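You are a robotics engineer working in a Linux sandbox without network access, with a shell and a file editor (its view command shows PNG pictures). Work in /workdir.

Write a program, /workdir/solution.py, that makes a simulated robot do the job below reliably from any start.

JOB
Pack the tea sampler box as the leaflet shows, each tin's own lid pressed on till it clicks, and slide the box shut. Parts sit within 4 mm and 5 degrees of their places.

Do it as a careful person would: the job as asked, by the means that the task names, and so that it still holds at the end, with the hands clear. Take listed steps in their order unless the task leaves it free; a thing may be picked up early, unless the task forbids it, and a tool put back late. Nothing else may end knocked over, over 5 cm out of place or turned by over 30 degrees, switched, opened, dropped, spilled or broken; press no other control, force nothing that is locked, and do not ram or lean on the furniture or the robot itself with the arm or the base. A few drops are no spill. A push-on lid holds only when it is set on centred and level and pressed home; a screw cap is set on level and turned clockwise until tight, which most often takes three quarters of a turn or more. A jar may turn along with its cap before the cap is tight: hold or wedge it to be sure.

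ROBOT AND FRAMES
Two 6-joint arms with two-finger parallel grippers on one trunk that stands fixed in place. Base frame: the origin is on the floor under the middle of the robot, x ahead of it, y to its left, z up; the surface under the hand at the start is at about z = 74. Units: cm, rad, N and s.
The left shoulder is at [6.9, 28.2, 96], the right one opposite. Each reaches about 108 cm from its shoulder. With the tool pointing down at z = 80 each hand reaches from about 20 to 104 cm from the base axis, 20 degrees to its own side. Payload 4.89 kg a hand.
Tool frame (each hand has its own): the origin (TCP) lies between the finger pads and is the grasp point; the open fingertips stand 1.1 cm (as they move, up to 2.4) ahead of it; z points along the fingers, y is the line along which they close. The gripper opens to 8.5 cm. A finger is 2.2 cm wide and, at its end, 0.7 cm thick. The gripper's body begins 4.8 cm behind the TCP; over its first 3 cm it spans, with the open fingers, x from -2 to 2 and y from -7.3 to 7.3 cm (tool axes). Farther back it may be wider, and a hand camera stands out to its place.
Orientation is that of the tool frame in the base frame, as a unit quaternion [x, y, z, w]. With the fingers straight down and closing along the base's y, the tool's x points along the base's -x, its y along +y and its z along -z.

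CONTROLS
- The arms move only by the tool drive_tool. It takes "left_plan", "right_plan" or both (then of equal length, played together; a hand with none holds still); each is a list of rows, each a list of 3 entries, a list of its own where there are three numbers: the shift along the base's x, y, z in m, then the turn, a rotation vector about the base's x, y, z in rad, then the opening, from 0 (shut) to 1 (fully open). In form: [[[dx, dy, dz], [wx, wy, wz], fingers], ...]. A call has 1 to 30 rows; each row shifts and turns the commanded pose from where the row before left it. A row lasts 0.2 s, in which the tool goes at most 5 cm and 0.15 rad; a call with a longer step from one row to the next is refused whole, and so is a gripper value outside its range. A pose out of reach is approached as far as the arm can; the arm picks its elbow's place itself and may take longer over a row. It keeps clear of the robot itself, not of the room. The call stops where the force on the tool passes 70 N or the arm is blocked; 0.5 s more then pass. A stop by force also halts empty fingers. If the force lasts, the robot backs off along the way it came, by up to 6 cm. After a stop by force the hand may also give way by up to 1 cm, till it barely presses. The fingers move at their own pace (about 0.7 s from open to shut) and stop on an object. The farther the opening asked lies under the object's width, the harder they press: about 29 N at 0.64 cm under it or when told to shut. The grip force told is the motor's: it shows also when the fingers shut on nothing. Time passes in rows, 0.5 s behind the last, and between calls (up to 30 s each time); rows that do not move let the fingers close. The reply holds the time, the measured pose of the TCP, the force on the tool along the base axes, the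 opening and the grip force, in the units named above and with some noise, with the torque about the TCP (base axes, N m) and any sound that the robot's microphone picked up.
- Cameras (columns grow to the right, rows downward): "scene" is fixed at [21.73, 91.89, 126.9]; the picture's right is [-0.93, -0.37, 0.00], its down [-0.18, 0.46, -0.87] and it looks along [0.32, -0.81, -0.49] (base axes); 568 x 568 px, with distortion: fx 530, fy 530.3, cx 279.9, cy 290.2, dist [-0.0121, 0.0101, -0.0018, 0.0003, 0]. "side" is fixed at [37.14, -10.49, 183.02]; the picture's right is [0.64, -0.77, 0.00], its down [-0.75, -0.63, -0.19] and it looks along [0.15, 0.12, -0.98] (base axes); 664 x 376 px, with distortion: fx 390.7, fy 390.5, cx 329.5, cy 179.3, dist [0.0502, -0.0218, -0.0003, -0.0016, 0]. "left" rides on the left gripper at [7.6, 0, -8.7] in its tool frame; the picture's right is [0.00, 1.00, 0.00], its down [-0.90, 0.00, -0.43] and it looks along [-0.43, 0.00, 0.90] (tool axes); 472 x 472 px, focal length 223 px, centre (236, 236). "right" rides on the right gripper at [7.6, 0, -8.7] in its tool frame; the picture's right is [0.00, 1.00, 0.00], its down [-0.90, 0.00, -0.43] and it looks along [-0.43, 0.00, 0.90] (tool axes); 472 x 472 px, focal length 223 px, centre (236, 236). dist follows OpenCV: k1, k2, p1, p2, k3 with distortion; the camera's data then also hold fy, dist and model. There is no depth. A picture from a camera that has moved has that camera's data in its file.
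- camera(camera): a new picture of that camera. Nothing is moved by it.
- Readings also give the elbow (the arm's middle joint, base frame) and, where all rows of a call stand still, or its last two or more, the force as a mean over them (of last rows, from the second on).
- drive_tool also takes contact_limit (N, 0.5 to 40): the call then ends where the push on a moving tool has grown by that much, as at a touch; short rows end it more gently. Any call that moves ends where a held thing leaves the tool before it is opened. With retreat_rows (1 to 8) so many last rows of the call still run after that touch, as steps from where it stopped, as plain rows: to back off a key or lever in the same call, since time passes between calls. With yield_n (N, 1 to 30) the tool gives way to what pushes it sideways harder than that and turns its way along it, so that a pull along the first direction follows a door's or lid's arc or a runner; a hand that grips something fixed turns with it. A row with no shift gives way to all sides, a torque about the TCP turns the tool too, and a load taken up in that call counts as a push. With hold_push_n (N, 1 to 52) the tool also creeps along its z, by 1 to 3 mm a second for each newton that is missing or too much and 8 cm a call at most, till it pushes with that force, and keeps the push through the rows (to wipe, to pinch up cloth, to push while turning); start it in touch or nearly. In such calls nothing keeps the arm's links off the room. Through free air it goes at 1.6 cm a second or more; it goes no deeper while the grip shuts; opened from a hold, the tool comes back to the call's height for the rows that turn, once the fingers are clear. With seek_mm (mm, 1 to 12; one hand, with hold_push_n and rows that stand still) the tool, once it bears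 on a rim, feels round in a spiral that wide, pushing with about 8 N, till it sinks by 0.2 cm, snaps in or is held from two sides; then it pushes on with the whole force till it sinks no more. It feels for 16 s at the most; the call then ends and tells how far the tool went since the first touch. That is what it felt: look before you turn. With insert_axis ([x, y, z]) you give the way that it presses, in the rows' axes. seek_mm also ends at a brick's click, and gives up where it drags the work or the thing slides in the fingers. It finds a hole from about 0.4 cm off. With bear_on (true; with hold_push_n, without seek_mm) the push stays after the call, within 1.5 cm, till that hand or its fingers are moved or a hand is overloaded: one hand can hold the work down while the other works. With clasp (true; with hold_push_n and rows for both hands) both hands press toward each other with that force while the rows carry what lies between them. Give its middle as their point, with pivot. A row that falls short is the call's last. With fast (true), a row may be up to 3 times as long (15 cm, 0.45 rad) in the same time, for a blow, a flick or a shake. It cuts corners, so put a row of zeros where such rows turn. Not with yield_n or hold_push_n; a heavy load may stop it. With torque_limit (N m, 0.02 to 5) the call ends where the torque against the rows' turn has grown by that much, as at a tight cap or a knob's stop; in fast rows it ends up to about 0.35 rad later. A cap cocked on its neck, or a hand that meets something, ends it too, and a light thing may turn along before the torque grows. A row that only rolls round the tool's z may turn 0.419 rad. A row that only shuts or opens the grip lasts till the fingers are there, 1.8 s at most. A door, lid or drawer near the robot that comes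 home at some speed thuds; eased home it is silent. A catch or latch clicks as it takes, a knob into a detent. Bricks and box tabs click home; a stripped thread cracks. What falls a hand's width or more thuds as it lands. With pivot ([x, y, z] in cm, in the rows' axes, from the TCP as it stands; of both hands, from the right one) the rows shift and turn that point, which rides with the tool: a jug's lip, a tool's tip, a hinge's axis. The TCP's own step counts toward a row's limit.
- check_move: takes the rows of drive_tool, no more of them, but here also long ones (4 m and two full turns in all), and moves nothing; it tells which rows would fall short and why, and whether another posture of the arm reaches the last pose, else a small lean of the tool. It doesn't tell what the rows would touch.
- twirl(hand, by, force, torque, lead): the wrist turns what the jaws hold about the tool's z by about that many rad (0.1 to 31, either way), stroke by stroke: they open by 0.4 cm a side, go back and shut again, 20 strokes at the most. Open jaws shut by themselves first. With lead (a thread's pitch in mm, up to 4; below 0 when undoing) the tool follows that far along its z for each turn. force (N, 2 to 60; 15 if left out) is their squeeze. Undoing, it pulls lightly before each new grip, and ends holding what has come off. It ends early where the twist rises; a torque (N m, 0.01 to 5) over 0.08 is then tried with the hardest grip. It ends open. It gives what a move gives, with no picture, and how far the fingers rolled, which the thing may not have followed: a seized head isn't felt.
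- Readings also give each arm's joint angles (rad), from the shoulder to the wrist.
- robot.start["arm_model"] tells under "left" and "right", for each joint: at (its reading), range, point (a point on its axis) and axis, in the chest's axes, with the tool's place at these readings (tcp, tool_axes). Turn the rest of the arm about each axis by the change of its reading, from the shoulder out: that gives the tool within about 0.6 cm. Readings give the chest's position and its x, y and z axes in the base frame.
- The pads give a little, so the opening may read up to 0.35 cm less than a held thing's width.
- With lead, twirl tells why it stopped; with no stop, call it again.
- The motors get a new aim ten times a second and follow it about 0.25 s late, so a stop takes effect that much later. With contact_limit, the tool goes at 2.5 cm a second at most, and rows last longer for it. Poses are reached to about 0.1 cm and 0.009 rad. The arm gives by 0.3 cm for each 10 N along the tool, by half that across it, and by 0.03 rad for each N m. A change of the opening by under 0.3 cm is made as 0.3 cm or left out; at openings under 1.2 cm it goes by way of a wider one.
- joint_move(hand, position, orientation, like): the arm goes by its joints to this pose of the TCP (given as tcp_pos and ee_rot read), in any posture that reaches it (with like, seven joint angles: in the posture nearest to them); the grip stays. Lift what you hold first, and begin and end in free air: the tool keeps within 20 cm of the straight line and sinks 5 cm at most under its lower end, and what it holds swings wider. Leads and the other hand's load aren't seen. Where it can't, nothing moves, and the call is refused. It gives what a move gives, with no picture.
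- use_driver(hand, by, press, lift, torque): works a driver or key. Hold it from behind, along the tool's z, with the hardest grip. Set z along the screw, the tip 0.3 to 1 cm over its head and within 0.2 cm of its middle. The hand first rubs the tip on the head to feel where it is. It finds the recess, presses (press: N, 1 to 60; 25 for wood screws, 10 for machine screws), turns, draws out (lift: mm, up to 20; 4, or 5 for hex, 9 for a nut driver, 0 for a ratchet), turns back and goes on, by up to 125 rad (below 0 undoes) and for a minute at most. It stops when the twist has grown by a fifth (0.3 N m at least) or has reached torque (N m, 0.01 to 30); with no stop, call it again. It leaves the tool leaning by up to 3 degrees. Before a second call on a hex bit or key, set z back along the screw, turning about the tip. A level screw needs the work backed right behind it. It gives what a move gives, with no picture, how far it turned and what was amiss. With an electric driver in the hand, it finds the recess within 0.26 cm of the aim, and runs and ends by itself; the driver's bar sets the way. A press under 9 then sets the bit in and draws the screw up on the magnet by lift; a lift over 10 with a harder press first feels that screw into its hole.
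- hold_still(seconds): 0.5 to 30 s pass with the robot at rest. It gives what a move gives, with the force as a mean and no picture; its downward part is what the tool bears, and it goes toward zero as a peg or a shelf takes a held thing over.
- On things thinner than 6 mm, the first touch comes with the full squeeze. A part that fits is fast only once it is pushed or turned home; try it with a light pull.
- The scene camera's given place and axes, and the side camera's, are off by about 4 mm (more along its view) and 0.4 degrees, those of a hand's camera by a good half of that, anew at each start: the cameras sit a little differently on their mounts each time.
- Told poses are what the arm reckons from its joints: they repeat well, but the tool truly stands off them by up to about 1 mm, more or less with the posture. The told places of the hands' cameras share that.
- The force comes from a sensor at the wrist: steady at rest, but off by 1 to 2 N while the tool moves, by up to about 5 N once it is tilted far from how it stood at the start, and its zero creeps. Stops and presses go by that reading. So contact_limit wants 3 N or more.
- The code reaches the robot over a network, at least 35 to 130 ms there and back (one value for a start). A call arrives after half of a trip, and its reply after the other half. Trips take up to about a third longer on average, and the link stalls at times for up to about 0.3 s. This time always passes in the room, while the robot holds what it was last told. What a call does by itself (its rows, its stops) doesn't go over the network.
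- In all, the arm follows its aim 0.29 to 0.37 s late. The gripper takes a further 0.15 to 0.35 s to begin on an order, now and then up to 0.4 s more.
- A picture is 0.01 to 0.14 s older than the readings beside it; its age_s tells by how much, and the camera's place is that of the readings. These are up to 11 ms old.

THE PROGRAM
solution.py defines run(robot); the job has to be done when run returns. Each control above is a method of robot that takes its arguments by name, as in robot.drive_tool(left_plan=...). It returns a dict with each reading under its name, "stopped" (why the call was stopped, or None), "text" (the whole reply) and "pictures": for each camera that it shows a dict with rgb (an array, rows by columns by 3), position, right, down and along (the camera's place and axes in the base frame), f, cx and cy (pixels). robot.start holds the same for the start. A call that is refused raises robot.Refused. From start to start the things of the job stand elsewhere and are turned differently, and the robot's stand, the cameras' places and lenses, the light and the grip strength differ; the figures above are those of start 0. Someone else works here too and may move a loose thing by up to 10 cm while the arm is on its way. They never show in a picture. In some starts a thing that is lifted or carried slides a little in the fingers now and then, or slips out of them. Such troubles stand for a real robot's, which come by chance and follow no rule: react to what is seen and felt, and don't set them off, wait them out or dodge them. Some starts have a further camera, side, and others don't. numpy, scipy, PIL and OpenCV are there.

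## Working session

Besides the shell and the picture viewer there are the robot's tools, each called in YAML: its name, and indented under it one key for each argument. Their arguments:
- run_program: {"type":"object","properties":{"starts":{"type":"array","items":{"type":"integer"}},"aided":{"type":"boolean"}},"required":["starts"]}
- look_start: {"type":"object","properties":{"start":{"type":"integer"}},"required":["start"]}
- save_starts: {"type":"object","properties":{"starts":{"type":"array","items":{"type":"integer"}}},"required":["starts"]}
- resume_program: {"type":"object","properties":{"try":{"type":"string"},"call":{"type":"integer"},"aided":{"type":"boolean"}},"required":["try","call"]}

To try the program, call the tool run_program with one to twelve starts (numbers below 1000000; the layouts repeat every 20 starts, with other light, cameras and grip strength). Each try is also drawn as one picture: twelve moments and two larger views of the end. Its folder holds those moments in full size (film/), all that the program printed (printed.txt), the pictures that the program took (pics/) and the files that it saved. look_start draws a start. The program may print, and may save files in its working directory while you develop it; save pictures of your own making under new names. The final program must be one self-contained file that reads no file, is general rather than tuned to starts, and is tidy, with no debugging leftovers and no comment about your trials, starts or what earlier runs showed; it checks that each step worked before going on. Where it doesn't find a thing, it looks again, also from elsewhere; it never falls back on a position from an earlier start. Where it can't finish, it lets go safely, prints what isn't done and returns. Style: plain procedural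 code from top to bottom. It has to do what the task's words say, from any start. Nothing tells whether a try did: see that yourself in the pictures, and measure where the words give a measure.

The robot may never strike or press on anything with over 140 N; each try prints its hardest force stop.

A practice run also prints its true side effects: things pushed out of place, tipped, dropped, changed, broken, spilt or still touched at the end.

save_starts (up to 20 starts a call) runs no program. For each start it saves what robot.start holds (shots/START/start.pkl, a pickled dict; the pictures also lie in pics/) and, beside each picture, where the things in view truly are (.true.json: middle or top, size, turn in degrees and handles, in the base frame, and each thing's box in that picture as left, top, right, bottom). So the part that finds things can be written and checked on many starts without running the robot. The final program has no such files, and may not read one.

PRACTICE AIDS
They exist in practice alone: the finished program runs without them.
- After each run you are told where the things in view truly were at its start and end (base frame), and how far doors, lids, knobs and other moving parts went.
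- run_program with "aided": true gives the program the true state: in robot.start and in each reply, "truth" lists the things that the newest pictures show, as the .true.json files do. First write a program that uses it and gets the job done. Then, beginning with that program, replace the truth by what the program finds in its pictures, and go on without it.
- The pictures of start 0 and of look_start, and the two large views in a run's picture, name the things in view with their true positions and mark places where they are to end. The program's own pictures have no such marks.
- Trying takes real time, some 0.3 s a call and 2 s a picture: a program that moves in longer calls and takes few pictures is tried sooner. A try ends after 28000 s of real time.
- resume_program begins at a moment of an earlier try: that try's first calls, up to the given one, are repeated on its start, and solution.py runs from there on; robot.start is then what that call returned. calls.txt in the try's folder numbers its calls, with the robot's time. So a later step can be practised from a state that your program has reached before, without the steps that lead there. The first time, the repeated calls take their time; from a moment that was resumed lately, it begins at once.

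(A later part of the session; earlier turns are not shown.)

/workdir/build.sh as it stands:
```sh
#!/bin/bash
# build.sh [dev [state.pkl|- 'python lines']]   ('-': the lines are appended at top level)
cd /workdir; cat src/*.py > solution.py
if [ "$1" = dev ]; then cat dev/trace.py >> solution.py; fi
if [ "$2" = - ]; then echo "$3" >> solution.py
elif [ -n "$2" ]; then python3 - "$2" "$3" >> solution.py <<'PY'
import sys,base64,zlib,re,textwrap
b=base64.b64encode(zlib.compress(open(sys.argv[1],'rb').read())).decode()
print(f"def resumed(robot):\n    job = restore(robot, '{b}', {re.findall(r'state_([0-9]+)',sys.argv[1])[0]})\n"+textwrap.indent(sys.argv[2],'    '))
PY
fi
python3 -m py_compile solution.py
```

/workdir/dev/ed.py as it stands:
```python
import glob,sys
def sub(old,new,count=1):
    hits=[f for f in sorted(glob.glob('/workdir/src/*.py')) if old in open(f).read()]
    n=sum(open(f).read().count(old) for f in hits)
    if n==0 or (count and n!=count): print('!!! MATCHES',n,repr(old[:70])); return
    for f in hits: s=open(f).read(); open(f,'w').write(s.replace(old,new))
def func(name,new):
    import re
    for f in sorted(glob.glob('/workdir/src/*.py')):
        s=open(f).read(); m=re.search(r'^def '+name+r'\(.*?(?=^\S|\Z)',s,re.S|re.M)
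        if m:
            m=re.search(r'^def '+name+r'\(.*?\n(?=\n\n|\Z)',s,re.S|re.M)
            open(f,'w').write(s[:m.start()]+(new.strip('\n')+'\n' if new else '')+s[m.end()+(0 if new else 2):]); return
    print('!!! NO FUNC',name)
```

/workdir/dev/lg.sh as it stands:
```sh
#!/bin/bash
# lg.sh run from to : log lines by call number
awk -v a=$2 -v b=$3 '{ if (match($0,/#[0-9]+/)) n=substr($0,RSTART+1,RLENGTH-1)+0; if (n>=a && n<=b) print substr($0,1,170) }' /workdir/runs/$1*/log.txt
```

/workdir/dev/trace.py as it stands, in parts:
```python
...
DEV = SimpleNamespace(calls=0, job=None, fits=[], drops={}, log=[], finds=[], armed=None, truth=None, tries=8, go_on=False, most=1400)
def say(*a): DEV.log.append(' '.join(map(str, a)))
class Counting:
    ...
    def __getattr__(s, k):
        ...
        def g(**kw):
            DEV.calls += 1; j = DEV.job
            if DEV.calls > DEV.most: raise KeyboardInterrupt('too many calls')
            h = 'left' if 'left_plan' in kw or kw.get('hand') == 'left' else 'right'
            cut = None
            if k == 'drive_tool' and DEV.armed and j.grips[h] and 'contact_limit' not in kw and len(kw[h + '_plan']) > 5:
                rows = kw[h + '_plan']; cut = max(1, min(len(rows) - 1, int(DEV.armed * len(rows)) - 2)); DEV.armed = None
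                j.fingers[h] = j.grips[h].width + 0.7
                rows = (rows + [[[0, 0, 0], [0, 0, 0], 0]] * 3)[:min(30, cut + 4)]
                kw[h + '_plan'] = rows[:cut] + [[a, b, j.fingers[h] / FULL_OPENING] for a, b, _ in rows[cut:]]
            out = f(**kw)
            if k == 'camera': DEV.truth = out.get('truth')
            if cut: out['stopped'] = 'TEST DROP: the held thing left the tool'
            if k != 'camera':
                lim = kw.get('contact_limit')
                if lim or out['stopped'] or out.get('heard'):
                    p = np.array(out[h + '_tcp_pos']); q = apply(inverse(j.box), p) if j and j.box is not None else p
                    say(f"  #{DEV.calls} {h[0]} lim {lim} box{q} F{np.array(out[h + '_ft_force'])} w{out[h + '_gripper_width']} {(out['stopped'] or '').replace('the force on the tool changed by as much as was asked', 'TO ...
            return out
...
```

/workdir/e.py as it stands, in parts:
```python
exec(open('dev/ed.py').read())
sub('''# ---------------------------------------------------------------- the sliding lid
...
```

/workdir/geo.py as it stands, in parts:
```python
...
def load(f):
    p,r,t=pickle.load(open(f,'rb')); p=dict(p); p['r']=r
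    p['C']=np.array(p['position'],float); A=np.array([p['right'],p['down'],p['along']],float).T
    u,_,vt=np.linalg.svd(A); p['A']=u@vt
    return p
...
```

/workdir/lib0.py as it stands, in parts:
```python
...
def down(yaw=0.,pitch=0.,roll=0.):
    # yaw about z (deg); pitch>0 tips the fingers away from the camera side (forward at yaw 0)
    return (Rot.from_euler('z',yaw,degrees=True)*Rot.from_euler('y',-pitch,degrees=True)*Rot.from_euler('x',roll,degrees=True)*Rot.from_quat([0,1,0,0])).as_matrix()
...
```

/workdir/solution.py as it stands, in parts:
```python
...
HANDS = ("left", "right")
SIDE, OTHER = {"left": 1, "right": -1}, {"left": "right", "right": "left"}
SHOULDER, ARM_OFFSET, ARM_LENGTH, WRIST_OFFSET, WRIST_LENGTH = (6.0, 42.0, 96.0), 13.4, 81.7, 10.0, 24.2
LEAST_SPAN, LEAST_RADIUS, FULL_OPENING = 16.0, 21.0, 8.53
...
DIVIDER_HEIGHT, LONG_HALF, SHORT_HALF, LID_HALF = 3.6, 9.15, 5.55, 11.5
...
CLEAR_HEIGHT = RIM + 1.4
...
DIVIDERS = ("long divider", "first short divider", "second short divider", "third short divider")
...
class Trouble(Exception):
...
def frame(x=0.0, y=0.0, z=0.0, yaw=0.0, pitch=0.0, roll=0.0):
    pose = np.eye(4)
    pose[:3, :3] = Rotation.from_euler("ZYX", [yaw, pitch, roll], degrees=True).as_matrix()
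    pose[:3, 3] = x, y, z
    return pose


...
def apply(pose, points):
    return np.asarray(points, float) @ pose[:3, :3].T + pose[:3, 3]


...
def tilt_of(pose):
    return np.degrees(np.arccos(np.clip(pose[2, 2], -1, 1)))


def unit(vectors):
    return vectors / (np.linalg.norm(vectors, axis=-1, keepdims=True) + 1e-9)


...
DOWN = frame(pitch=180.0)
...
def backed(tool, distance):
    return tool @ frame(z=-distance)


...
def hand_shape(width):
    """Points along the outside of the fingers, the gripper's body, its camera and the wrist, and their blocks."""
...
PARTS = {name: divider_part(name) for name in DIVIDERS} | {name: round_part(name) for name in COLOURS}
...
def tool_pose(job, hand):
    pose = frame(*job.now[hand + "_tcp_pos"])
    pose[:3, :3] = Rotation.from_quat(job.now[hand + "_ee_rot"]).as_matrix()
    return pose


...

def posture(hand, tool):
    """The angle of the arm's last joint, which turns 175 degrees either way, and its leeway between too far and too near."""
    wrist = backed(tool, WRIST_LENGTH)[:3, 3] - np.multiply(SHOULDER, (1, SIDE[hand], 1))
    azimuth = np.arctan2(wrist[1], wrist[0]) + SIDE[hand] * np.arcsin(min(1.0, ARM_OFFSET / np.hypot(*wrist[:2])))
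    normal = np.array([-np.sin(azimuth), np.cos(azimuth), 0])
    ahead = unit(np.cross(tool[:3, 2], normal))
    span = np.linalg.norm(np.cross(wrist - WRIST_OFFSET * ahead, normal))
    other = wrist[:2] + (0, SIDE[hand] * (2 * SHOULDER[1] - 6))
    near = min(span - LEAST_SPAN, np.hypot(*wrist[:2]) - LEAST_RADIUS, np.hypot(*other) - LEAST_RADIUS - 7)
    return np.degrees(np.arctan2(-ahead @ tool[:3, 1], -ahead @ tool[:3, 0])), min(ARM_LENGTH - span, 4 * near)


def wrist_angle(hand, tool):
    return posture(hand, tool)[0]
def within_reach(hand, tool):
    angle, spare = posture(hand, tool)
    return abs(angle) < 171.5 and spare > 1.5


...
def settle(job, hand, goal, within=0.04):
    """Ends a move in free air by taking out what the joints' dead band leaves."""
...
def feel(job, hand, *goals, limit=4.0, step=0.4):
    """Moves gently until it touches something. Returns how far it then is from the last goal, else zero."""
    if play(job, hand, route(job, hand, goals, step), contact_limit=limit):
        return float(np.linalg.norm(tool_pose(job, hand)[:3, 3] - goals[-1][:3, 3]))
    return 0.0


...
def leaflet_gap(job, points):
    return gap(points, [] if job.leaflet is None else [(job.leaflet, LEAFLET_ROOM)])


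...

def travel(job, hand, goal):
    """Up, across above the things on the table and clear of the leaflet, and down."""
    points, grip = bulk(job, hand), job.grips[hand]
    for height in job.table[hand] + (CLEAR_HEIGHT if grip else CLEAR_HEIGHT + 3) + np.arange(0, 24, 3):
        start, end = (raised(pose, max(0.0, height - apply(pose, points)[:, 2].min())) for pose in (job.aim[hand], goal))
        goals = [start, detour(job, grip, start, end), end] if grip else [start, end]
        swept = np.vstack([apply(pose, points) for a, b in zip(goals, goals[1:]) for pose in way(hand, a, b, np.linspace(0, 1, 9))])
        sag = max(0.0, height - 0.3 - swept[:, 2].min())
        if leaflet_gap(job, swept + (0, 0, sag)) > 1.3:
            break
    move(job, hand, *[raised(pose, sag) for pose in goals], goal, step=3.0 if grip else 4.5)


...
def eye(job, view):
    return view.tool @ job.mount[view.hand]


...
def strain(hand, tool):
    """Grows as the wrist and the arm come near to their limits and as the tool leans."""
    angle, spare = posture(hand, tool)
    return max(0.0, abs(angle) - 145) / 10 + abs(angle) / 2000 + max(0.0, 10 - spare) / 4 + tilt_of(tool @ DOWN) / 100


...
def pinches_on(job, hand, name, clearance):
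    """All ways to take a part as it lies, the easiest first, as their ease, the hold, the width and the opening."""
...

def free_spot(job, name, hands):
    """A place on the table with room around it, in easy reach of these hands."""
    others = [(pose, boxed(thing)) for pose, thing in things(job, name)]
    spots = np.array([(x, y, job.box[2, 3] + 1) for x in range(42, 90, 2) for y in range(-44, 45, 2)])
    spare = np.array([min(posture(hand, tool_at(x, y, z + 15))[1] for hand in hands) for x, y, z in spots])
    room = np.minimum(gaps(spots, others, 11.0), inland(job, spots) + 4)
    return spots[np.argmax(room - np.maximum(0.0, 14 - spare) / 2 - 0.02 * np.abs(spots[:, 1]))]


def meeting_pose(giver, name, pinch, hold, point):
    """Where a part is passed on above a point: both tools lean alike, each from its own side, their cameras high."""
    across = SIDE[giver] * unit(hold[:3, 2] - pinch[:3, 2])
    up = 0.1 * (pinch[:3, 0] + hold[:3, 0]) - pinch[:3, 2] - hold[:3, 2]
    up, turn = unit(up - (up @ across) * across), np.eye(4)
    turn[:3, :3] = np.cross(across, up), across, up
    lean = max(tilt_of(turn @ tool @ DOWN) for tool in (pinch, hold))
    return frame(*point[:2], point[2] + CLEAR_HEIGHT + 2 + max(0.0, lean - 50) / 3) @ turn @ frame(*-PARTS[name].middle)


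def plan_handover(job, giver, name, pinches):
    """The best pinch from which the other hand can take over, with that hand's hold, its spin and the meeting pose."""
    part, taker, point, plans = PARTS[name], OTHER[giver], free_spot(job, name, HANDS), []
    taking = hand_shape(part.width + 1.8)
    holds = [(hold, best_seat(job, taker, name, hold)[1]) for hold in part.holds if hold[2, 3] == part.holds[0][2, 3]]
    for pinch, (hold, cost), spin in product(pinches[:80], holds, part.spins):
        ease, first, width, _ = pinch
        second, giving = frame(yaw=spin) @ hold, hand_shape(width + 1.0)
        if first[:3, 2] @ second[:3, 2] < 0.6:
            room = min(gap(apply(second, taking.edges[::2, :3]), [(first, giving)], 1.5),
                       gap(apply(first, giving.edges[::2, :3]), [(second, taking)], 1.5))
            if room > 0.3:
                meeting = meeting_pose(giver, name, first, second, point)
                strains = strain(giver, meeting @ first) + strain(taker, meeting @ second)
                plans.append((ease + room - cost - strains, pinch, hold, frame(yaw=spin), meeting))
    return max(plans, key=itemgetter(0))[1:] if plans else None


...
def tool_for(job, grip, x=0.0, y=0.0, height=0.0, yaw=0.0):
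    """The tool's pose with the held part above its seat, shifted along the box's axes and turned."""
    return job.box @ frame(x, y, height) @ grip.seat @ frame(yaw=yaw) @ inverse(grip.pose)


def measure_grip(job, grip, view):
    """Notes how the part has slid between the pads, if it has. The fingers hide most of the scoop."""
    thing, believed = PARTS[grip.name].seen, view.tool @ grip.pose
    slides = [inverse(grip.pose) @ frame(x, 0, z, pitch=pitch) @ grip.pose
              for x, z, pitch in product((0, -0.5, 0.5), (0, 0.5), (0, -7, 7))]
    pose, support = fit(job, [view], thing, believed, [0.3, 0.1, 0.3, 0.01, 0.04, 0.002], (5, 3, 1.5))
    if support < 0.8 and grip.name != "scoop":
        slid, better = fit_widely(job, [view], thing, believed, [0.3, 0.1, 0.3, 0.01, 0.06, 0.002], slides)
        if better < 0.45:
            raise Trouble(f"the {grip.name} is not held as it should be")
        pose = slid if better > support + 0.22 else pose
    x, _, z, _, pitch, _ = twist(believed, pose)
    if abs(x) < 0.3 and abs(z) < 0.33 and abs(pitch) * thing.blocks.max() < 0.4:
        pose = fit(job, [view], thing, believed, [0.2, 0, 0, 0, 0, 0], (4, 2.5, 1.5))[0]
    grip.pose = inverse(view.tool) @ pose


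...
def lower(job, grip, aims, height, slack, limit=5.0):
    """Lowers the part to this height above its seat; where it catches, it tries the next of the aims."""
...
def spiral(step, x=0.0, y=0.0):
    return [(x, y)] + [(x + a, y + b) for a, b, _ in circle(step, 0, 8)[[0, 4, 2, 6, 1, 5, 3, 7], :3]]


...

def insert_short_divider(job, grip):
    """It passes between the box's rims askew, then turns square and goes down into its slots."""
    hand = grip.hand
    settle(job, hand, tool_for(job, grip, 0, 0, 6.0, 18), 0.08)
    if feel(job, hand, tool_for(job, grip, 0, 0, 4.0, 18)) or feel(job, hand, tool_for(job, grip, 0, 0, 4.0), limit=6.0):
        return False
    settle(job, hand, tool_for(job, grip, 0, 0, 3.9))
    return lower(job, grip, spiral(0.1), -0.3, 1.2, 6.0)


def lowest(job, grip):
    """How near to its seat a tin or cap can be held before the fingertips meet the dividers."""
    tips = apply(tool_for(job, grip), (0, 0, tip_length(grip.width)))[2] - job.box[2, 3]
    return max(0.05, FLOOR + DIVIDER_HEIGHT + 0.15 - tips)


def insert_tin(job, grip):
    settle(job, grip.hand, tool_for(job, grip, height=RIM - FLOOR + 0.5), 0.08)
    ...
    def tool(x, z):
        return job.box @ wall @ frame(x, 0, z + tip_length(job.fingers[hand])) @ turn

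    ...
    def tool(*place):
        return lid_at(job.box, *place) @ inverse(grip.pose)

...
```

```bash
cd /workdir && dev/lg.sh 019_start51 105 145 | cut -c1-120; echo; dev/lg.sh 020_start51 180 205 | cut -c1-120; echo;  dev/lg.sh 025_start85 186 300 | cut -c1-120 | grep -v "lim 4.0"
```

```text
  #106 r lim 5.0 box[ 31.05 -16.59   5.13] F[ 0.6 -0.1  0.4] w1.88  
  #107 r fingers -0.40 -> 0.39 grip 25.8
  #108 r lim 10.0 box[ 31.04 -16.61   6.8 ] F[-0.4  0.2  0.1] w0.39  
  #111 measure_grip SHORT 1.00 [ 0.02  0.01 -0.05  0.05 -0.34 -0.  ]
  #111 measure_grip SHORT 1.00 [-0.03  0.   -0.   -0.   -0.    0.  ]
  #111 refind_box FILLED_BOX 0.94 [0.01 0.01 0.   0.   0.   0.01]
  #113 r lim 4.0 box[ 1.06 -1.56  9.18] F[-0.2 -0.1  0.4] w0.39  
  #114 r lim 6.0 box[ 0.49 -1.64  9.19] F[ 0.3 -1.   0. ] w0.39  
  #116 r lim 6.0 box[ 0.47 -1.64  8.64] F[ 0.   0.4 -1.5] w0.39 row 4 (right hand): TOUCH 
  #118 r lim 4.0 box[ 0.62 -1.66  9.31] F[-0.5  0.  -0.3] w0.39  
  #119 r lim 6.0 box[ 0.61 -1.7   8.55] F[-0.3  0.2 -1.2] w0.39 row 5 (right hand): TOUCH 
  #121 r lim 4.0 box[ 0.43 -1.67  9.25] F[-0.4 -0.3  0.1] w0.39  
  #122 r lim 6.0 box[ 0.42 -1.71  8.39] F[-0.4  0.2 -1. ] w0.39 row 5 (right hand): TOUCH 
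  #124 r lim 4.0 box[ 0.5  -1.5   9.08] F[-0.6  0.7 -0.5] w0.39  
  #125 r lim 6.0 box[ 0.53 -1.53  8.69] F[-0.4  0.1 -1.5] w0.39 row 4 (right hand): TOUCH 
  #127 r lim 4.0 box[ 0.49 -1.72  9.42] F[ 1.2  0.1 -0.8] w0.39  
  #128 r lim 6.0 box[ 0.47 -1.75  8.44] F[-0.3  0.8 -1.2] w0.39 row 6 (right hand): TOUCH 
  #130 r lim 4.0 box[ 0.54 -1.61  9.14] F[-1.2  0.5  0.3] w0.39  
  #131 r lim 6.0 box[ 0.59 -1.63  8.32] F[ 0.2  0.1 -1.4] w0.39 row 5 (right hand): TOUCH 
  #133 r lim 4.0 box[ 0.4 -1.7  8.9] F[ 1.2 -0.5 -0.6] w0.39  
  #134 r lim 6.0 box[ 0.46 -1.73  7.55] F[-0.4 -0.1 -2.2] w0.39 row 7 (right hand): TOUCH 
  #136 r lim 4.0 box[ 0.4  -1.62  8.21] F[-0.6  0.1 -2.7] w0.39  
  #137 r lim 6.0 box[ 0.42 -1.65  5.7 ] F[-0.3  0.2  0.3] w0.39 row 12 (right hand): TOUCH 
  #142 TRUE short divider0.5 (-0.00 -0.02 z2.4 t0 y90)
  #145 refind_box FILLED_BOX 0.99 [-0.04  0.07  0.    0.    0.    0.08]
  #145 look_over SHORT 0.96 [ 0.   -0.02  0.04 -0.1   0.21  0.13]
#145 t=215 pack ['third short divider']

  #186 measure_grip SHORT 1.00 [-0.04 -0.   -0.01 -0.02  0.16  0.  ]
  #186 measure_grip SHORT 1.00 [-0.03  0.    0.   -0.    0.   -0.  ]
  #186 refind_box FILLED_BOX 0.95 [0.02 0.05 0.   0.   0.   0.02]
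  #188 l lim 4.0 box[ 0.97 -1.57  9.12] F[-0.3 -0.4  0.7] w0.39  
  #189 l lim 6.0 box[ 0.51 -1.64  9.12] F[ 1.  -0.1  0.2] w0.39  
  #194 l lim 6.0 box[ 0.51 -1.73  8.09] F[-0.4 -0.1 -1. ] w0.39 row 6 (left hand): TOUCH 
  #196 l lim 4.0 box[ 0.57 -1.66  8.9 ] F[-0.4 -0.1  0.3] w0.39  
  #197 l lim 6.0 box[ 0.58 -1.73  7.99] F[-0.6 -0.1 -1.4] w0.39 row 6 (left hand): TOUCH 
  #199 l lim 4.0 box[ 0.43 -1.69  8.65] F[-0.5 -0.4  0.2] w0.39  
  #200 l lim 6.0 box[ 0.42 -1.69  7.81] F[-0.1 -0.2  0.2] w0.39 row 6 (left hand): TOUCH 
  #202 l lim 4.0 box[ 0.53 -1.65  8.21] F[-1.7  0.3 -0.2] w0.39  
  #203 l lim 6.0 box[ 0.49 -1.62  5.39] F[ 0.2 -0.1  0.4] w0.39 row 12 (left hand): TOUCH 

  #186 r lim 5.0 box[ 16.47 -20.33   5.09] F[-0.1 -0.3  0.5] w1.88  
  #187 r fingers -0.40 -> 0.41 grip 32.8
  #188 r lim 10.0 box[ 16.49 -20.31   6.73] F[-0.2  0.1  0. ] w0.41  
  #191 measure_grip SHORT 1.00 [-0.16 -0.   -0.02 -0.1   3.91  0.  ]
  #191 measure_grip SHORT 0.96 [-0.06 -0.    0.   -0.   -0.    0.  ]
  #191 refind_box FILLED_BOX 0.87 [-0.02  0.01  0.    0.    0.    0.  ]
  #194 r lim 6.0 box[ 0.46 -1.56  9.15] F[-1.1 -0.2  0.6] w0.41  
  #200 r lim 6.0 box[ 0.55 -1.66  8.38] F[ 0.2 -0.1 -1.7] w0.41 row 5 (right hand): TOUCH 
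  #203 r lim 6.0 box[ 0.57 -1.65  8.51] F[ 0.  -0.2 -2.5] w0.41 row 4 (right hand): TOUCH 
  #206 r lim 6.0 box[ 0.39 -1.66  8.5 ] F[-0.3 -0.3 -1.9] w0.41 row 5 (right hand): TOUCH 
  #209 r lim 6.0 box[ 0.51 -1.53  8.31] F[-0.4 -0.5 -1.6] w0.41 row 6 (right hand): TOUCH 
  #212 r lim 6.0 box[ 0.45 -1.68  8.3 ] F[ 0.2 -0.3 -2. ] w0.41 row 5 (right hand): TOUCH 
  #215 r lim 6.0 box[ 0.57 -1.58  8.36] F[ 0.6  0.1 -1.6] w0.41 row 4 (right hand): TOUCH 
  #218 r lim 6.0 box[ 0.39 -1.63  8.46] F[ 0.1 -0.1 -1.4] w0.41 row 5 (right hand): TOUCH 
  #221 r lim 6.0 box[ 0.4  -1.54  8.5 ] F[-0.4  0.2 -2.3] w0.41 row 4 (right hand): TOUCH 
  #224 r lim 6.0 box[ 0.53 -1.69  8.33] F[ 0.1  0.1 -1.7] w0.41 row 6 (right hand): TOUCH 
  #228 measure_grip SHORT 1.00 [ 0.02 -0.   -0.05 -0.06 -0.38 -0.  ]
  #228 measure_grip SHORT 0.88 [-0.01  0.    0.    0.    0.   -0.  ]
  #228 refind_box FILLED_BOX 0.96 [ 0.13 -0.07  0.    0.    0.   -0.07]
  #231 r lim 6.0 box[ 0.48 -1.61  9.2 ] F[-0.7 -0.3  0.2] w0.41  
  #237 r lim 6.0 box[ 0.53 -1.61  8.4 ] F[-0.8  0.  -1.8] w0.41 row 5 (right hand): TOUCH 
  #240 r lim 6.0 box[ 0.6  -1.64  8.39] F[-0.8  0.  -1.4] w0.41 row 5 (right hand): TOUCH 
  #243 r lim 6.0 box[ 0.38 -1.65  8.35] F[-0.1 -0.2 -1.5] w0.41 row 5 (right hand): TOUCH 
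  #246 r lim 6.0 box[ 0.53 -1.55  8.29] F[ 0.  -0.5 -1.7] w0.41 row 5 (right hand): TOUCH 
  #249 r lim 6.0 box[ 0.46 -1.66  8.09] F[ 0.3 -0.2 -1.8] w0.41 row 5 (right hand): TOUCH 
  #252 r lim 6.0 box[ 0.55 -1.52  8.01] F[-0.1 -0.4 -2.3] w0.41 row 5 (right hand): TOUCH 
  #255 r lim 6.0 box[ 0.4  -1.66  8.09] F[-1.1  0.2 -1.9] w0.41 row 5 (right hand): TOUCH 
  #258 r lim 6.0 box[ 0.45 -1.55  7.89] F[-0.9 -0.3 -1.4] w0.41 row 6 (right hand): TOUCH 
  #261 r lim 6.0 box[ 0.51 -1.68  7.54] F[-0.1  0.4 -1.7] w0.41 row 6 (right hand): TOUCH 
  #265 measure_grip SHORT 1.00 [-0.02 -0.   -0.01 -0.12  2.14  0.  ]
  #265 measure_grip SHORT 0.85 [ 0.02 -0.   -0.   -0.   -0.   -0.  ]
  #265 refind_box FILLED_BOX 0.92 [ 0.07  0.02  0.    0.    0.   -0.01]
  #268 r lim 6.0 box[ 0.47 -1.6   9.19] F[-0.7 -0.4  0.2] w0.41  
  #272 r lim 6.0 box[ 0.55 -1.69  7.81] F[-0.2  0.1 -1.7] w0.41 row 7 (right hand): TOUCH 
  #275 r lim 6.0 box[ 0.62 -1.62  7.89] F[-0.4  0.1 -1.5] w0.41 row 5 (right hand): TOUCH 
  #278 r lim 6.0 box[ 0.45 -1.66  7.42] F[-0.4  0.2 -2.7] w0.41 row 7 (right hand): TOUCH 
  #281 r lim 6.0 box[ 0.47 -1.55  6.22] F[ 0.5  0.  -1.5] w0.41 row 9 (right hand): TOUCH 
  #284 r lim 6.0 box[ 0.5  -1.76  6.43] F[-0.8 -0.3 -1.8] w0.41 row 4 (right hand): TOUCH 
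  #287 r lim 6.0 box[ 0.54 -1.55  5.51] F[-0.3 -0.8  0.7] w0.41 row 8 (right hand): TOUCH 
  #292 TRUE short divider0.5 (-0.00 -0.02 z2.4 t0 y-90)
  #295 refind_box FILLED_BOX 0.98 [ 0.12  0.13  0.    0.    0.   -0.08]
  #295 look_over SHORT 0.90 [ 0.    0.02  0.09  0.03 -0.08 -0.15]
#295 t=452 pack ['third short divider']
  #297 spot SHORT 1.00 [ 0.06  0.02  0.    0.    0.   -0.16]
  #298 r lim 6.0 box[ 15.38 -24.18   7.12] F[-0.2  0.   0.1] w1.88  
```

```bash
cd /workdir && python3 - <<'EOF'
s=open('dev/trace.py').read()
if 'JOINTS' not in s:
    s=s.replace("""                lim = kw.get('contact_limit')
""","""                lim = kw.get('contact_limit')
                if getattr(DEV, 'joints', False) or 'short' in out['text'] or 'reach' in out['text']: say(f"  #{DEV.calls} {h[0]} JOINTS {np.degrees(out[h + '_joint angles']).round()} tcp {np.array(out[h + '_tcp_pos'])} z {Rotation.from_quat(out[h + '_ee_rot']).as_matrix()[:, 2]} x {Rotation.from_quat(out[h + '_ee_rot']).as_matrix()[:, 0]}", ' '.join(l for l in out['text'].split('\\n') if 'short' in l or 'reach' in l)[:250])
""")
    open('dev/trace.py','w').write(s)
EOF
./build.sh dev runs/043_start54/state_688.pkl 'DEV.most=DEV.calls+60; DEV.joints=True; print(robot.start.keys()); pack(job,"rooibos cap")'; python3 - <<'EOF'
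import pickle
s=pickle.load(open('/workdir/shots/0/start.pkl','rb'))
print(s.keys()); 
for h in('left','right'):
    m=s['arm_model'][h]
    for k,v in m.items():
        if isinstance(v,list) and isinstance(v[0],dict):
            for j in v: print(h,j)
        else: print(h,k,v)
EOF
```

```text
dict_keys(['stopped', 'text', 'clock', 'left_tcp_pos', 'left_ee_rot', 'left_ft_force', 'left_torque', 'left_gripper_width', 'left_grip_force', 'left_joint angles', 'left_elbow', 'right_tcp_pos', 'right_ee_rot', 'right_ft_force', 'right_torque', 'right_gripper_width', 'right_grip_force', 'right_joint angles', 'right_elbow', 'chest position', 'chest axes', 'pictures', 'arm_model'])
left at [-0.06126, 0.03072, 0.0, 1.71025, 1.74079, 1.57062, -0.06144]
left range [[-2.96706, 2.96706], [-1.65806, 1.95477], [0.0, 0.0], [0.03491, 2.86234], [-1.15192, 4.76475], [-2.96706, 2.96706], [-3.05433, 3.05433]]
left point [[6.0, 42.0, 0.0], [6.84, 28.23, 0.0], [6.84, 28.23, 0.0], [7.35, 41.38, 42.48], [45.91, 43.74, 35.84], [46.68, 31.07, 35.84], [56.66, 31.68, 25.84]]
left axis [[0.0, 0.0, -1.0], [-0.0612, 0.9981, 0.0], [0.0, 0.0, 0.0], [-0.0612, 0.9981, 0.0], [0.0612, -0.9981, 0.0], [0.9981, 0.0612, -0.0002], [0.0001, 0.0002, 1.0]]
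left slides [False, False, False, False, False, False, False]
left tcp [56.66, 31.67, 11.64]
left tool_axes [[-1.0, 0.0003, 0.0001], [0.0003, 1.0, -0.0002], [-0.0001, -0.0002, -1.0]]
right at [0.16232, 0.43947, 0.0, 1.40255, 1.84185, 1.57062, 0.16249]
right range [[-2.96706, 2.96706], [-1.65806, 1.95477], [0.0, 0.0], [0.03491, 2.86234], [-1.15192, 4.76475], [-2.96706, 2.96706], [-3.05433, 3.05433]]
right point [[6.0, -42.0, 0.0], [3.77, -28.38, 0.0], [3.77, -28.38, 0.0], [23.73, -38.39, 38.46], [61.0, -32.28, 27.96], [58.95, -19.75, 27.96], [68.82, -18.13, 17.96]]
right axis [[0.0, 0.0, 1.0], [-0.1617, 0.9868, 0.0], [0.0, 0.0, 0.0], [-0.1617, 0.9868, 0.0], [0.1617, -0.9868, 0.0], [-0.9868, -0.1617, 0.0], [0.0, 0.0002, -1.0]]
right slides [False, False, False, False, False, False, False]
right tcp [68.81, -18.13, 3.76]
right tool_axes [[-1.0, 0.0001, 0.0], [0.0001, 1.0, 0.0002], [0.0, 0.0002, -1.0]]
```

resume_program:
  try: "043_start54"
  call: 688
  aided: true

```text
start 54: the program ran to its end; ended at 1197 s after 60 calls; force stops 0; side effects: none; picture: runs/044_start54/film.png
truly, at the start (base frame, cm): sampler box middle [61.6, -10.9, 77.1], turned -85.0 degrees; long divider middle [55.0, -39.0, 76.4], turned -81.0 degrees; short divider middle [43.2, -40.9, 76.4], turned -81.0 degrees; short divider middle [47.1, -40.3, 76.4], turned -81.0 degrees; short divider middle [51.1, -39.6, 76.4], turned -81.0 degrees; rooibos tin middle [70.2, 10.7, 75.9], turned 72.0 degrees; mint tin middle [49.7, 19.4, 75.9], turned 9.0 degrees; hibiscus tin middle [51.7, 6.4, 75.9], turned 111.0 degrees; blue pea tin middle [66.7, 33.0, 75.9], turned -137.0 degrees; fennel tin middle [48.2, 28.5, 75.9], turned -6.0 degrees; cacao tin middle [61.3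, 9.4, 75.9], turned -162.0 degrees; caddy scoop middle [56.4, -26.7, 74.9], turned -87.0 degrees; sliding lid middle [45.6, -10.0, 74.9], turned 88.0 degrees; rooibos lid middle [47.0, 39.6, 74.6], turned -73.0 degrees; mint lid middle [43.6, 7.5, 74.6], turned -90.0 degrees; hibiscus lid middle [41.0, 20.4, 74.6], turned 128.0 degrees
truly, at the end (base frame, cm): sampler box middle [68.4, -34.6, 77.1], turned -114.0 degrees; long divider middle [69.1, -33.1, 76.4], turned -113.0 degrees; short divider middle [65.9, -40.4, 76.4], turned -24.0 degrees; short divider middle [68.2, -35.1, 76.4], turned -24.0 degrees; short divider middle [70.5, -29.8, 76.4], turned -24.0 degrees; rooibos tin middle [74.3, -28.2, 76.5], turned 56.0 degrees; mint tin middle [72.1, -33.6, 76.5], turned -15.0 degrees; hibiscus tin middle [69.7, -39.0, 76.5], turned 22.0 degrees; blue pea tin middle [69.1, -26.0, 76.5], turned 135.0 degrees; fennel tin middle [66.7, -31.3, 76.5], turned -113.0 degrees; cacao tin middle [64.5, -36.6, 76.5], turned 175.0 degrees; caddy scoop middle [56.4, -26.7, 74.9], turned -87.0 degrees; sliding lid middle [45.6, -10.1, 74.9], turned 88.0 degrees; rooibos lid middle [64.0, 0.1, 74.6], turned 146.0 degrees; mint lid middle [43.6, 7.5, 74.6], turned -90.0 degrees; hibiscus lid middle [41.0, 20.4, 74.6], turned 128.0 degrees
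dict_keys(['stopped', 'text', 'clock', 'left_tcp_pos', 'left_ee_rot', 'left_ft_force', 'left_torque', 'left_gripper_width', 'left_grip_force', 'left_joint angles', 'left_elbow', 'right_tcp_pos', 'right_ee_rot', 'right_ft_force', 'right_torque', 'right_gripper_width', 'right_grip_force', 'right_joint angles', 'right_elbow', 'chest position', 'chest axes', 'taken', 'truth', 'pictures', 'arm_model'])
Trying again: the right hand cannot reach its goal.
^^^^^
KeyboardInterrupt: too many calls

calls 749 clock 1196.9
off:
```

```bash
cd /workdir && awk '{ if (match($0,/#[0-9]+/)) n=substr($0,RSTART+1,RLENGTH-1)+0; if (n>=696 && n<=706) print substr($0,1,420) }' runs/044_start54/log.txt
```

```text
  #696 r JOINTS [   1.   35.    0.  104.  145.   16. -174.] tcp [66.12 -4.42 95.4 ] z [ 0.01  0.96 -0.27] x [ 1.   -0.01  0.01] 
  #697 r JOINTS [   1.   35.    0.  104.  145.   16. -174.] tcp [66.12 -4.41 95.4 ] z [ 0.01  0.96 -0.27] x [ 1.   -0.01  0.01] right hand out of reach, approached as far as the arm can: row 1 (row 1: joint 6 at its end (1 is at the shoulder); short by 0.7 cm and 0.14 rad)
  #698 r JOINTS [   1.   35.    0.  104.  145.   16. -174.] tcp [66.12 -4.41 95.4 ] z [ 0.01  0.96 -0.27] x [ 1.   -0.01  0.01] 
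  #699 r JOINTS [   1.   36.    0.  105.  148.   14. -176.] tcp [66.02 -4.11 95.62] z [ 0.02  0.97 -0.25] x [ 1.   -0.    0.06] right hand out of reach, approached as far as the arm can: row 2 (row 2: joint 6 at its end (1 is at the shoulder); short by 0.6 cm and 0.122 rad)
  #700 r JOINTS [   1.   36.    0.  105.  148.   14. -176.] tcp [66.02 -4.11 95.62] z [ 0.02  0.97 -0.25] x [ 1.   -0.    0.06] 
  #701 r JOINTS [   1.   37.    0.  105.  156.   12. -176.] tcp [65.61 -3.47 96.05] z [ 0.03  0.98 -0.2 ] x [0.99 0.01 0.17] right hand out of reach, approached as far as the arm can: row 2 (row 2: joint 6 at its end (1 is at the shoulder); short by 0.3 cm and 0.07 rad)
  #702 r JOINTS [   1.   37.    0.  105.  156.   12. -176.] tcp [65.61 -3.49 96.06] z [ 0.03  0.98 -0.2 ] x [0.99 0.01 0.17] 
  #702 TROUBLE in fetch_askew: the right hand cannot reach its goal
  #703 r JOINTS [ 25.  44.   0.  84. 128.  90. -13.] tcp [64.01  0.07 78.27] z [ 0. -0. -1.] x [-0.78 -0.63 -0.  ] 
  #704 r JOINTS [ 25.  46.   0.  84. 130.  90. -14.] tcp [64.07  0.1  76.4 ] z [ 0. -0. -1.] x [-0.78 -0.63 -0.  ] 
  #704 r lim 4.0 box[-30.22 -17.86   2.35] F[-0.2 -0.1  1.2] w4.81  
  #705 r JOINTS [ 25.  46.   0.  84. 130.  90. -13.] tcp [64.04  0.1  76.32] z [ 0. -0. -1.] x [-0.79 -0.62  0.  ] 
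  #706 r JOINTS [ 25.  42.   0.  83. 125.  90. -13.] tcp [64.05  0.1  81.3 ] z [ 0. -0. -1.] x [-0.79 -0.62  0.  ] 
#706 t=1137 relocate ['rooibos cap']
#706 t=1137 survey []
```

```bash
cd /workdir && python3 - <<'EOF'
exec(open('dev/ed.py').read())
func('posture','''
def posture(hand, tool):
    """The angle of the arm's last joint, which turns 175 degrees either way, and the arm's leeway: it must not reach
    too far or too near, nor point the tool along the elbow's axis, where the wrist locks."""
    wrist = backed(tool, WRIST_LENGTH)[:3, 3] - np.multiply(SHOULDER, (1, SIDE[hand], 1))
    azimuth = np.arctan2(wrist[1], wrist[0]) + SIDE[hand] * np.arcsin(min(1.0, ARM_OFFSET / np.hypot(*wrist[:2])))
    normal = np.array([-np.sin(azimuth), np.cos(azimuth), 0])
    ahead, bend = unit(np.cross(tool[:3, 2], normal)), np.linalg.norm(np.cross(tool[:3, 2], normal))
    span = np.linalg.norm(np.cross(wrist - WRIST_OFFSET * ahead, normal))
    other = wrist[:2] + (0, SIDE[hand] * (2 * SHOULDER[1] - 6))
    near = min(span - LEAST_SPAN, np.hypot(*wrist[:2]) - LEAST_RADIUS, np.hypot(*other) - LEAST_RADIUS - 7)
    return np.degrees(np.arctan2(-ahead @ tool[:3, 1], -ahead @ tool[:3, 0])), min(ARM_LENGTH - span, 4 * near, 40 * (bend - 0.38))
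''')
sub('''                meeting = meeting_pose(giver, name, first, second, point)
                strains = strain(giver, meeting @ first) + strain(taker, meeting @ second)
                plans.append((ease + room - cost - strains, pinch, hold, frame(yaw=spin), meeting))
''','''                for meeting in meeting_poses(giver, name, first, second, point):
                    tools = {giver: meeting @ first, taker: meeting @ second}
                    if all(within_reach(hand, backed(tools[hand], back)) for hand in HANDS for back in (0, 11)):
                        strains = sum(map(strain, tools, tools.values()))
                        plans.append((ease + room - cost - strains, pinch, hold, frame(yaw=spin), meeting))
''')
func('meeting_pose','''
def meeting_poses(giver, name, pinch, hold, point):
    """Where a part may be passed on above a point: both tools lean alike, each from its own side, their cameras high."""
    across = SIDE[giver] * unit(hold[:3, 2] - pinch[:3, 2])
    up = 0.1 * (pinch[:3, 0] + hold[:3, 0]) - pinch[:3, 2] - hold[:3, 2]
    up, turn = unit(up - (up @ across) * across), np.eye(4)
    turn[:3, :3] = np.cross(across, up), across, up
    lean = max(tilt_of(turn @ tool @ DOWN) for tool in (pinch, hold))
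    height = point[2] + CLEAR_HEIGHT + 2 + max(0.0, lean - 50) / 3
    return [frame(*point[:2], height, yaw) @ turn @ frame(*-PARTS[name].middle) for yaw in (0, -45, 45)]
''')
EOF
./build.sh; python3 - <<'EOF'
import pickle,time,sys
sys.path.insert(0,'/workdir')
from solution import *
np.set_printoptions(precision=2,suppress=True,linewidth=200)
for f,name in (('runs/043_start54/state_688.pkl','rooibos cap'),('runs/043_start54/state_817.pkl','rooibos cap'),('runs/043_start55/state_516.pkl','mint cap'),('runs/043_start55/state_416.pkl','blue pea cap')):
    job=SimpleNamespace(**pickle.load(open(f,'rb')))
    for giver in HANDS:
        P=pinches_on(job,giver,name,0.02)
        if not P: continue
        t=time.time(); plan=plan_handover(job,giver,name,P)
        if not plan: print(f,giver,'none'); continue
        pinch,hold,spin,meet=plan
        a,b=meet@pinch[1],meet@spin@hold
        print(f[5:],giver,round(time.time()-t,1),'meet',meet[:3,3],'g',a[:3,2],a[:3,0],np.array(posture(giver,a)),'t',b[:3,2],b[:3,0],np.array(posture(OTHER[giver],b)),'leaflet',leaflet_gap(job,apply(backed(a,11),hand_shape(5.).edges[:,:3])),leaflet_gap(job,apply(backed(b,11),hand_shape(5.).edges[:,:3])))
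EOF
```

```text
runs/043_start54/state_688.pkl right none
runs/043_start54/state_817.pkl left none
runs/043_start54/state_817.pkl right none
043_start55/state_516.pkl left 1.4 meet [60.43 10.4  94.59] g [-0.67 -0.72 -0.17] [-0.28  0.03  0.96] [-2.88 11.5 ] t [ 0.72  0.67 -0.17] [ 0.67 -0.74 -0.03] [90.56 23.64] leaflet 3.0 3.0
043_start55/state_516.pkl right 1.5 meet [59.61  9.56 94.69] g [ 0.74  0.66 -0.16] [ 0.11 -0.35 -0.93] [21.7 23.9] t [-0.66 -0.74 -0.16] [ 0.55 -0.62  0.56] [65.59 11.86] leaflet 3.0 3.0
runs/043_start55/state_416.pkl left none
043_start55/state_416.pkl right 3.0 meet [63.61 11.55 94.78] g [ 0.75  0.65 -0.16] [ 0.15 -0.4  -0.9 ] [25.65 24.  ] t [-0.65 -0.75 -0.16] [ 0.73 -0.67  0.15] [90.69  8.97] leaflet 3.0 3.0
```

```bash
cd /workdir && python3 - <<'EOF'
import sys
sys.path.insert(0,'/workdir')
from solution import *
def tl(p,d):
    d=unit(np.array(d,float)); x=unit(np.array([0,0,1.])-d[2]*d); T=frame(*p); T[:3,:3]=np.c_[x,np.cross(d,x),d]; return T
for p in [(50,0),(56,0),(64,0),(72,0),(64,15),(64,-15),(50,20),(56,30)]:
    out=[]
    for yaw in range(-60,61,10):
        c,s=np.cos(np.radians(yaw)),np.sin(np.radians(yaw))
        L=tl((*p,97),(s,-c,0)); R=tl((*p,97),(-s,c,0))
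        out.append('%5.0f/%-3.0f'%(min(posture('left',backed(L,b))[1] for b in(0,11)),min(posture('right',backed(R,b))[1] for b in(0,11))))
    print(p,' '.join(out))
EOF
```

```text
(50, 0)     4/25      9/19      5/13      0/2      -6/-7    -12/-15   -11/-11   -15/-12    -7/-6      2/0      13/5      19/9      25/4  
(56, 0)    -2/25      3/21      6/12      0/3      -5/-6    -12/-14   -12/-12   -14/-12    -6/-5      3/0      12/6      21/3      25/-2 
(64, 0)   -10/24     -5/20      0/12      1/3      -5/-5    -11/-13   -12/-12   -13/-11    -5/-5      3/1      12/0      20/-5     24/-10
(72, 0)   -18/24    -13/19     -8/12     -2/3      -4/-5    -11/-12   -13/-13   -12/-11    -5/-4      3/-2     12/-8     19/-13    24/-18
(64, 15)    -7/24     -3/24      1/21      6/14      4/6      -2/-2     -8/-10   -14/-14   -12/-13   -11/-6     -3/-4      6/-10    16/-15
(64, -15)   -15/16    -10/6      -4/-3     -6/-11   -13/-12   -14/-14   -10/-8     -2/-2      6/4      14/6      21/1      24/-3     24/-7 
(50, 20)     7/21     11/24     15/24     12/20      8/13      4/4      -1/-4     -7/-12   -13/-12   -10/-12    -8/-5    -16/1     -27/-5 
(56, 30)     1/10      4/18      8/19     12/19     12/16      8/9       4/1      -1/-7     -7/-14   -13/-15   -10/-8    -11/-9    -13/-15
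```

```bash
cd /workdir && python3 - <<'EOF'
exec(open('dev/ed.py').read())
sub('''for yaw in (0, -45, 45)]''','''for yaw in (0, -25, 25, -45, 45)]''')
sub('''def free_spot(job, name, hands):''','''def free_spot(job, name, hands, farthest=88):''')
sub('''for x in range(42, 90, 2)''','''for x in range(42, farthest + 1, 2)''')
sub('''free_spot(job, name, HANDS), []''','''free_spot(job, name, HANDS, 54), []''')
sub('''def travel(job, hand, goal):
    """Up, across above the things on the table and clear of the leaflet, and down."""
''','''def untangle(job, hand):
    """If the wrist has flipped over, takes the arm back to the posture in which it began."""
    if job.now[hand + "_joint angles"][5] < 0.2:
        job.now = job.robot.joint_move(hand=hand, position=[45.0, SIDE[hand] * 35.0, job.table[hand] + 35.0],
                                       orientation=[0.0, 1.0, 0.0, 0.0], like=job.robot.start[hand + "_joint angles"])
        job.aim[hand] = tool_pose(job, hand)


def travel(job, hand, goal):
    """Up, across above the things on the table and clear of the leaflet, and down."""
    untangle(job, hand)
''')
# dividers
sub('''abs(pitch) * thing.blocks.max() < 0.4:''','''abs(pitch) < (0.033 if grip.name in DIVIDERS else 0.4 / thing.blocks.max()):''')
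func('insert_short_divider','''
def insert_short_divider(job, grip):
    """It passes between the box's rims askew, then turns square and goes down into its slots. If it wedges between the
    walls on the way, it is taken to hang tilted in the fingers, first one way, then the other."""
    hand = grip.hand
    settle(job, hand, tool_for(job, grip, 0, 0, 6.0, 18), 0.08)
    if feel(job, hand, tool_for(job, grip, 0, 0, 4.0, 18)) or feel(job, hand, tool_for(job, grip, 0, 0, 4.0), limit=6.0):
        return False
    settle(job, hand, tool_for(job, grip, 0, 0, 3.9))
    for pitch in (3.0, -6.0, 3.0):
        short = feel(job, hand, tool_for(job, grip, height=2.0), limit=6.0, step=0.3)
        if not short:
            break
        grip.pose = grip.pose @ frame(z=DIVIDER_HEIGHT / 2, pitch=pitch) @ frame(z=-DIVIDER_HEIGHT / 2)
        feel(job, hand, tool_for(job, grip, height=2.0 + short), limit=10.0)
    return lower(job, grip, spiral(0.1), -0.3, 1.2, 6.0) or lower(job, grip, [(0, 0)], -0.3, 1.2, 20.0)
''')
EOF
./build.sh; python3 - <<'EOF'
import pickle,time,sys
sys.path.insert(0,'/workdir')
from solution import *
np.set_printoptions(precision=2,suppress=True,linewidth=200)
for f,name in (('runs/043_start54/state_688.pkl','rooibos cap'),('runs/043_start54/state_817.pkl','rooibos cap'),('runs/043_start55/state_516.pkl','mint cap'),('runs/043_start55/state_416.pkl','blue pea cap')):
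    job=SimpleNamespace(**pickle.load(open(f,'rb')))
    for giver in HANDS:
        P=pinches_on(job,giver,name,0.02)
        if not P: continue
        t=time.time(); plan=plan_handover(job,giver,name,P)
        if not plan: print(f,giver,'none'); continue
        pinch,hold,spin,meet=plan
        a,b=meet@pinch[1],meet@spin@hold
        print(f[5:],giver,round(time.time()-t,1),'meet',meet[:3,3],'g',a[:3,2],a[:3,0],np.array(posture(giver,a)),'t',b[:3,2],b[:3,0],np.array(posture(OTHER[giver],b)),'leaflet',leaflet_gap(job,apply(backed(a,11),hand_shape(5.).edges[:,:3])),leaflet_gap(job,apply(backed(b,11),hand_shape(5.).edges[:,:3])))
EOF
```

```text
043_start54/state_688.pkl right 0.3 meet [53.57 13.58 97.9 ] g [ 0.7   0.71 -0.  ] [ 0.41 -0.41  0.82] [144.71  24.23] t [-0.71 -0.7  -0.  ] [-0.45  0.45  0.77] [-39.46  14.92] leaflet 3.0 3.0
043_start54/state_817.pkl left 5.2 meet [54.42 14.42 97.98] g [-0.71 -0.71  0.  ] [ 0.43 -0.43  0.79] [37.55 14.64] t [0.71 0.71 0.  ] [-0.43  0.43  0.79] [-142.56   24.31] leaflet 3.0 3.0
043_start54/state_817.pkl right 5.3 meet [53.58 13.58 97.98] g [0.71 0.71 0.  ] [-0.56  0.56  0.61] [-127.29   24.25] t [-0.71 -0.71  0.  ] [ 0.56 -0.56  0.61] [52.28 14.19] leaflet 3.0 3.0
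043_start55/state_516.pkl left 2.1 meet [50.43  6.4  94.59] g [-0.67 -0.72 -0.17] [-0.28  0.03  0.96] [-1.5  10.71] t [ 0.72  0.67 -0.17] [ 0.67 -0.74 -0.03] [90.2  23.95] leaflet 3.0 3.0
043_start55/state_516.pkl right 2.2 meet [49.58  5.58 97.94] g [0.71 0.71 0.  ] [-0.56  0.56  0.61] [-127.35   23.28] t [-0.71 -0.71  0.  ] [ 0.56 -0.56  0.61] [52.34 11.21] leaflet 3.0 3.0
043_start55/state_416.pkl left 5.2 meet [46.42 12.42 97.92] g [-0.71 -0.71 -0.  ] [-0.56  0.56  0.61] [-52.27  13.91] t [ 0.71  0.71 -0.  ] [ 0.56 -0.56  0.61] [127.28  24.69] leaflet 3.0 3.0
043_start55/state_416.pkl right 5.4 meet [45.58 11.58 97.92] g [ 0.71  0.71 -0.  ] [ 0.43 -0.43  0.79] [142.63  24.65] t [-0.71 -0.71 -0.  ] [-0.43  0.43  0.79] [-37.61  13.86] leaflet 3.0 3.0
```

```bash
cd /workdir && python3 - <<'EOF'
exec(open('dev/ed.py').read())
sub('''def free_spot(job, name, hands, farthest=88):''','''def free_spot(job, name, hands, xs=range(42, 90, 2)):''')
sub('''for x in range(42, farthest + 1, 2)''','''for x in xs''')
sub('''free_spot(job, name, HANDS, 54), []''','''free_spot(job, name, HANDS, (50, 52, 54)), []''')
EOF
./build.sh dev runs/043_start55/state_549.pkl 'DEV.most=DEV.calls+200; print(robot.start["right_joint angles"]); job.robot.start={"right_joint angles":[0.162, 0.44, 0.0, 1.403, 1.841, 1.571, 0.162],"left_joint angles":[-0.061, 0.031, 0.0, 1.71, 1.74, 1.571, -0.061]}; pack(job,"mint cap")'
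```

```text
(no output)
```

resume_program:
  try: "043_start55"
  call: 549
  aided: true

```text
start 55: the program ran to its end; ended at 1234 s after 200 calls; force stops 0; side effects: none; picture: runs/045_start55/film.png
truly, at the start (base frame, cm): sampler box middle [65.0, -12.0, 77.1], turned -86.0 degrees; long divider middle [63.6, -42.5, 76.4], turned -105.0 degrees; short divider middle [52.0, -39.4, 76.4], turned -105.0 degrees; short divider middle [55.9, -40.4, 76.4], turned -105.0 degrees; short divider middle [59.8, -41.4, 76.4], turned -105.0 degrees; rooibos tin middle [78.4, 13.8, 75.9], turned -129.0 degrees; mint tin middle [58.7, 14.5, 75.9], turned -112.0 degrees; hibiscus tin middle [70.0, 11.3, 75.9], turned -112.0 degrees; blue pea tin middle [66.5, 26.1, 75.9], turned 99.0 degrees; fennel tin middle [84.6, 24.3, 75.9], turned -127.0 degrees; cacao tin middle [79.8, -0.5, 75.9], turned -59.0 degrees; caddy scoop middle [70.7, -33.0, 74.9], turned 14.0 degrees; sliding lid middle [49.2, -15.3, 74.9], turned 87.0 degrees; rooibos lid middle [57.6, 29.0, 74.6], turned 83.0 degrees; mint lid middle [51.9, 4.6, 74.6], turned -57.0 degrees; hibiscus lid middle [50.2, 19.2, 74.6], turned 65.0 degrees
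truly, at the end (base frame, cm): sampler box middle [64.9, -11.9, 77.1], turned -85.0 degrees; long divider middle [64.7, -10.2, 76.4], turned -85.0 degrees; short divider middle [65.4, -18.2, 76.4], turned -175.0 degrees; short divider middle [64.9, -12.4, 76.4], turned -175.0 degrees; short divider middle [64.4, -6.6, 76.4], turned -176.0 degrees; rooibos tin middle [67.2, -3.6, 76.5], turned -83.0 degrees; mint tin middle [67.6, -9.2, 76.5], turned -110.0 degrees; hibiscus tin middle [68.0, -15.0, 76.5], turned -108.0 degrees; blue pea tin middle [61.4, -3.9, 76.5], turned 61.0 degrees; fennel tin middle [61.9, -9.6, 76.5], turned -123.0 degrees; cacao tin middle [62.4, -15.6, 76.5], turned -57.0 degrees; caddy scoop middle [70.7, -33.0, 74.9], turned 14.0 degrees; sliding lid middle [49.2, -15.3, 74.9], turned 87.0 degrees; rooibos lid middle [67.2, -3.6, 78.2], turned 129.0 degrees; mint lid middle [64.0, 12.1, 74.6], turned -65.0 degrees; hibiscus lid middle [50.2, 19.2, 74.6], turned 65.0 degrees
[0.014, 0.902, 0.0, 1.735, 4.098, 0.012, 2.107]
Trying again: the right hand cannot reach its goal.
^^^^^
KeyboardInterrupt: too many calls

calls 750 clock 1234.1
off:
```

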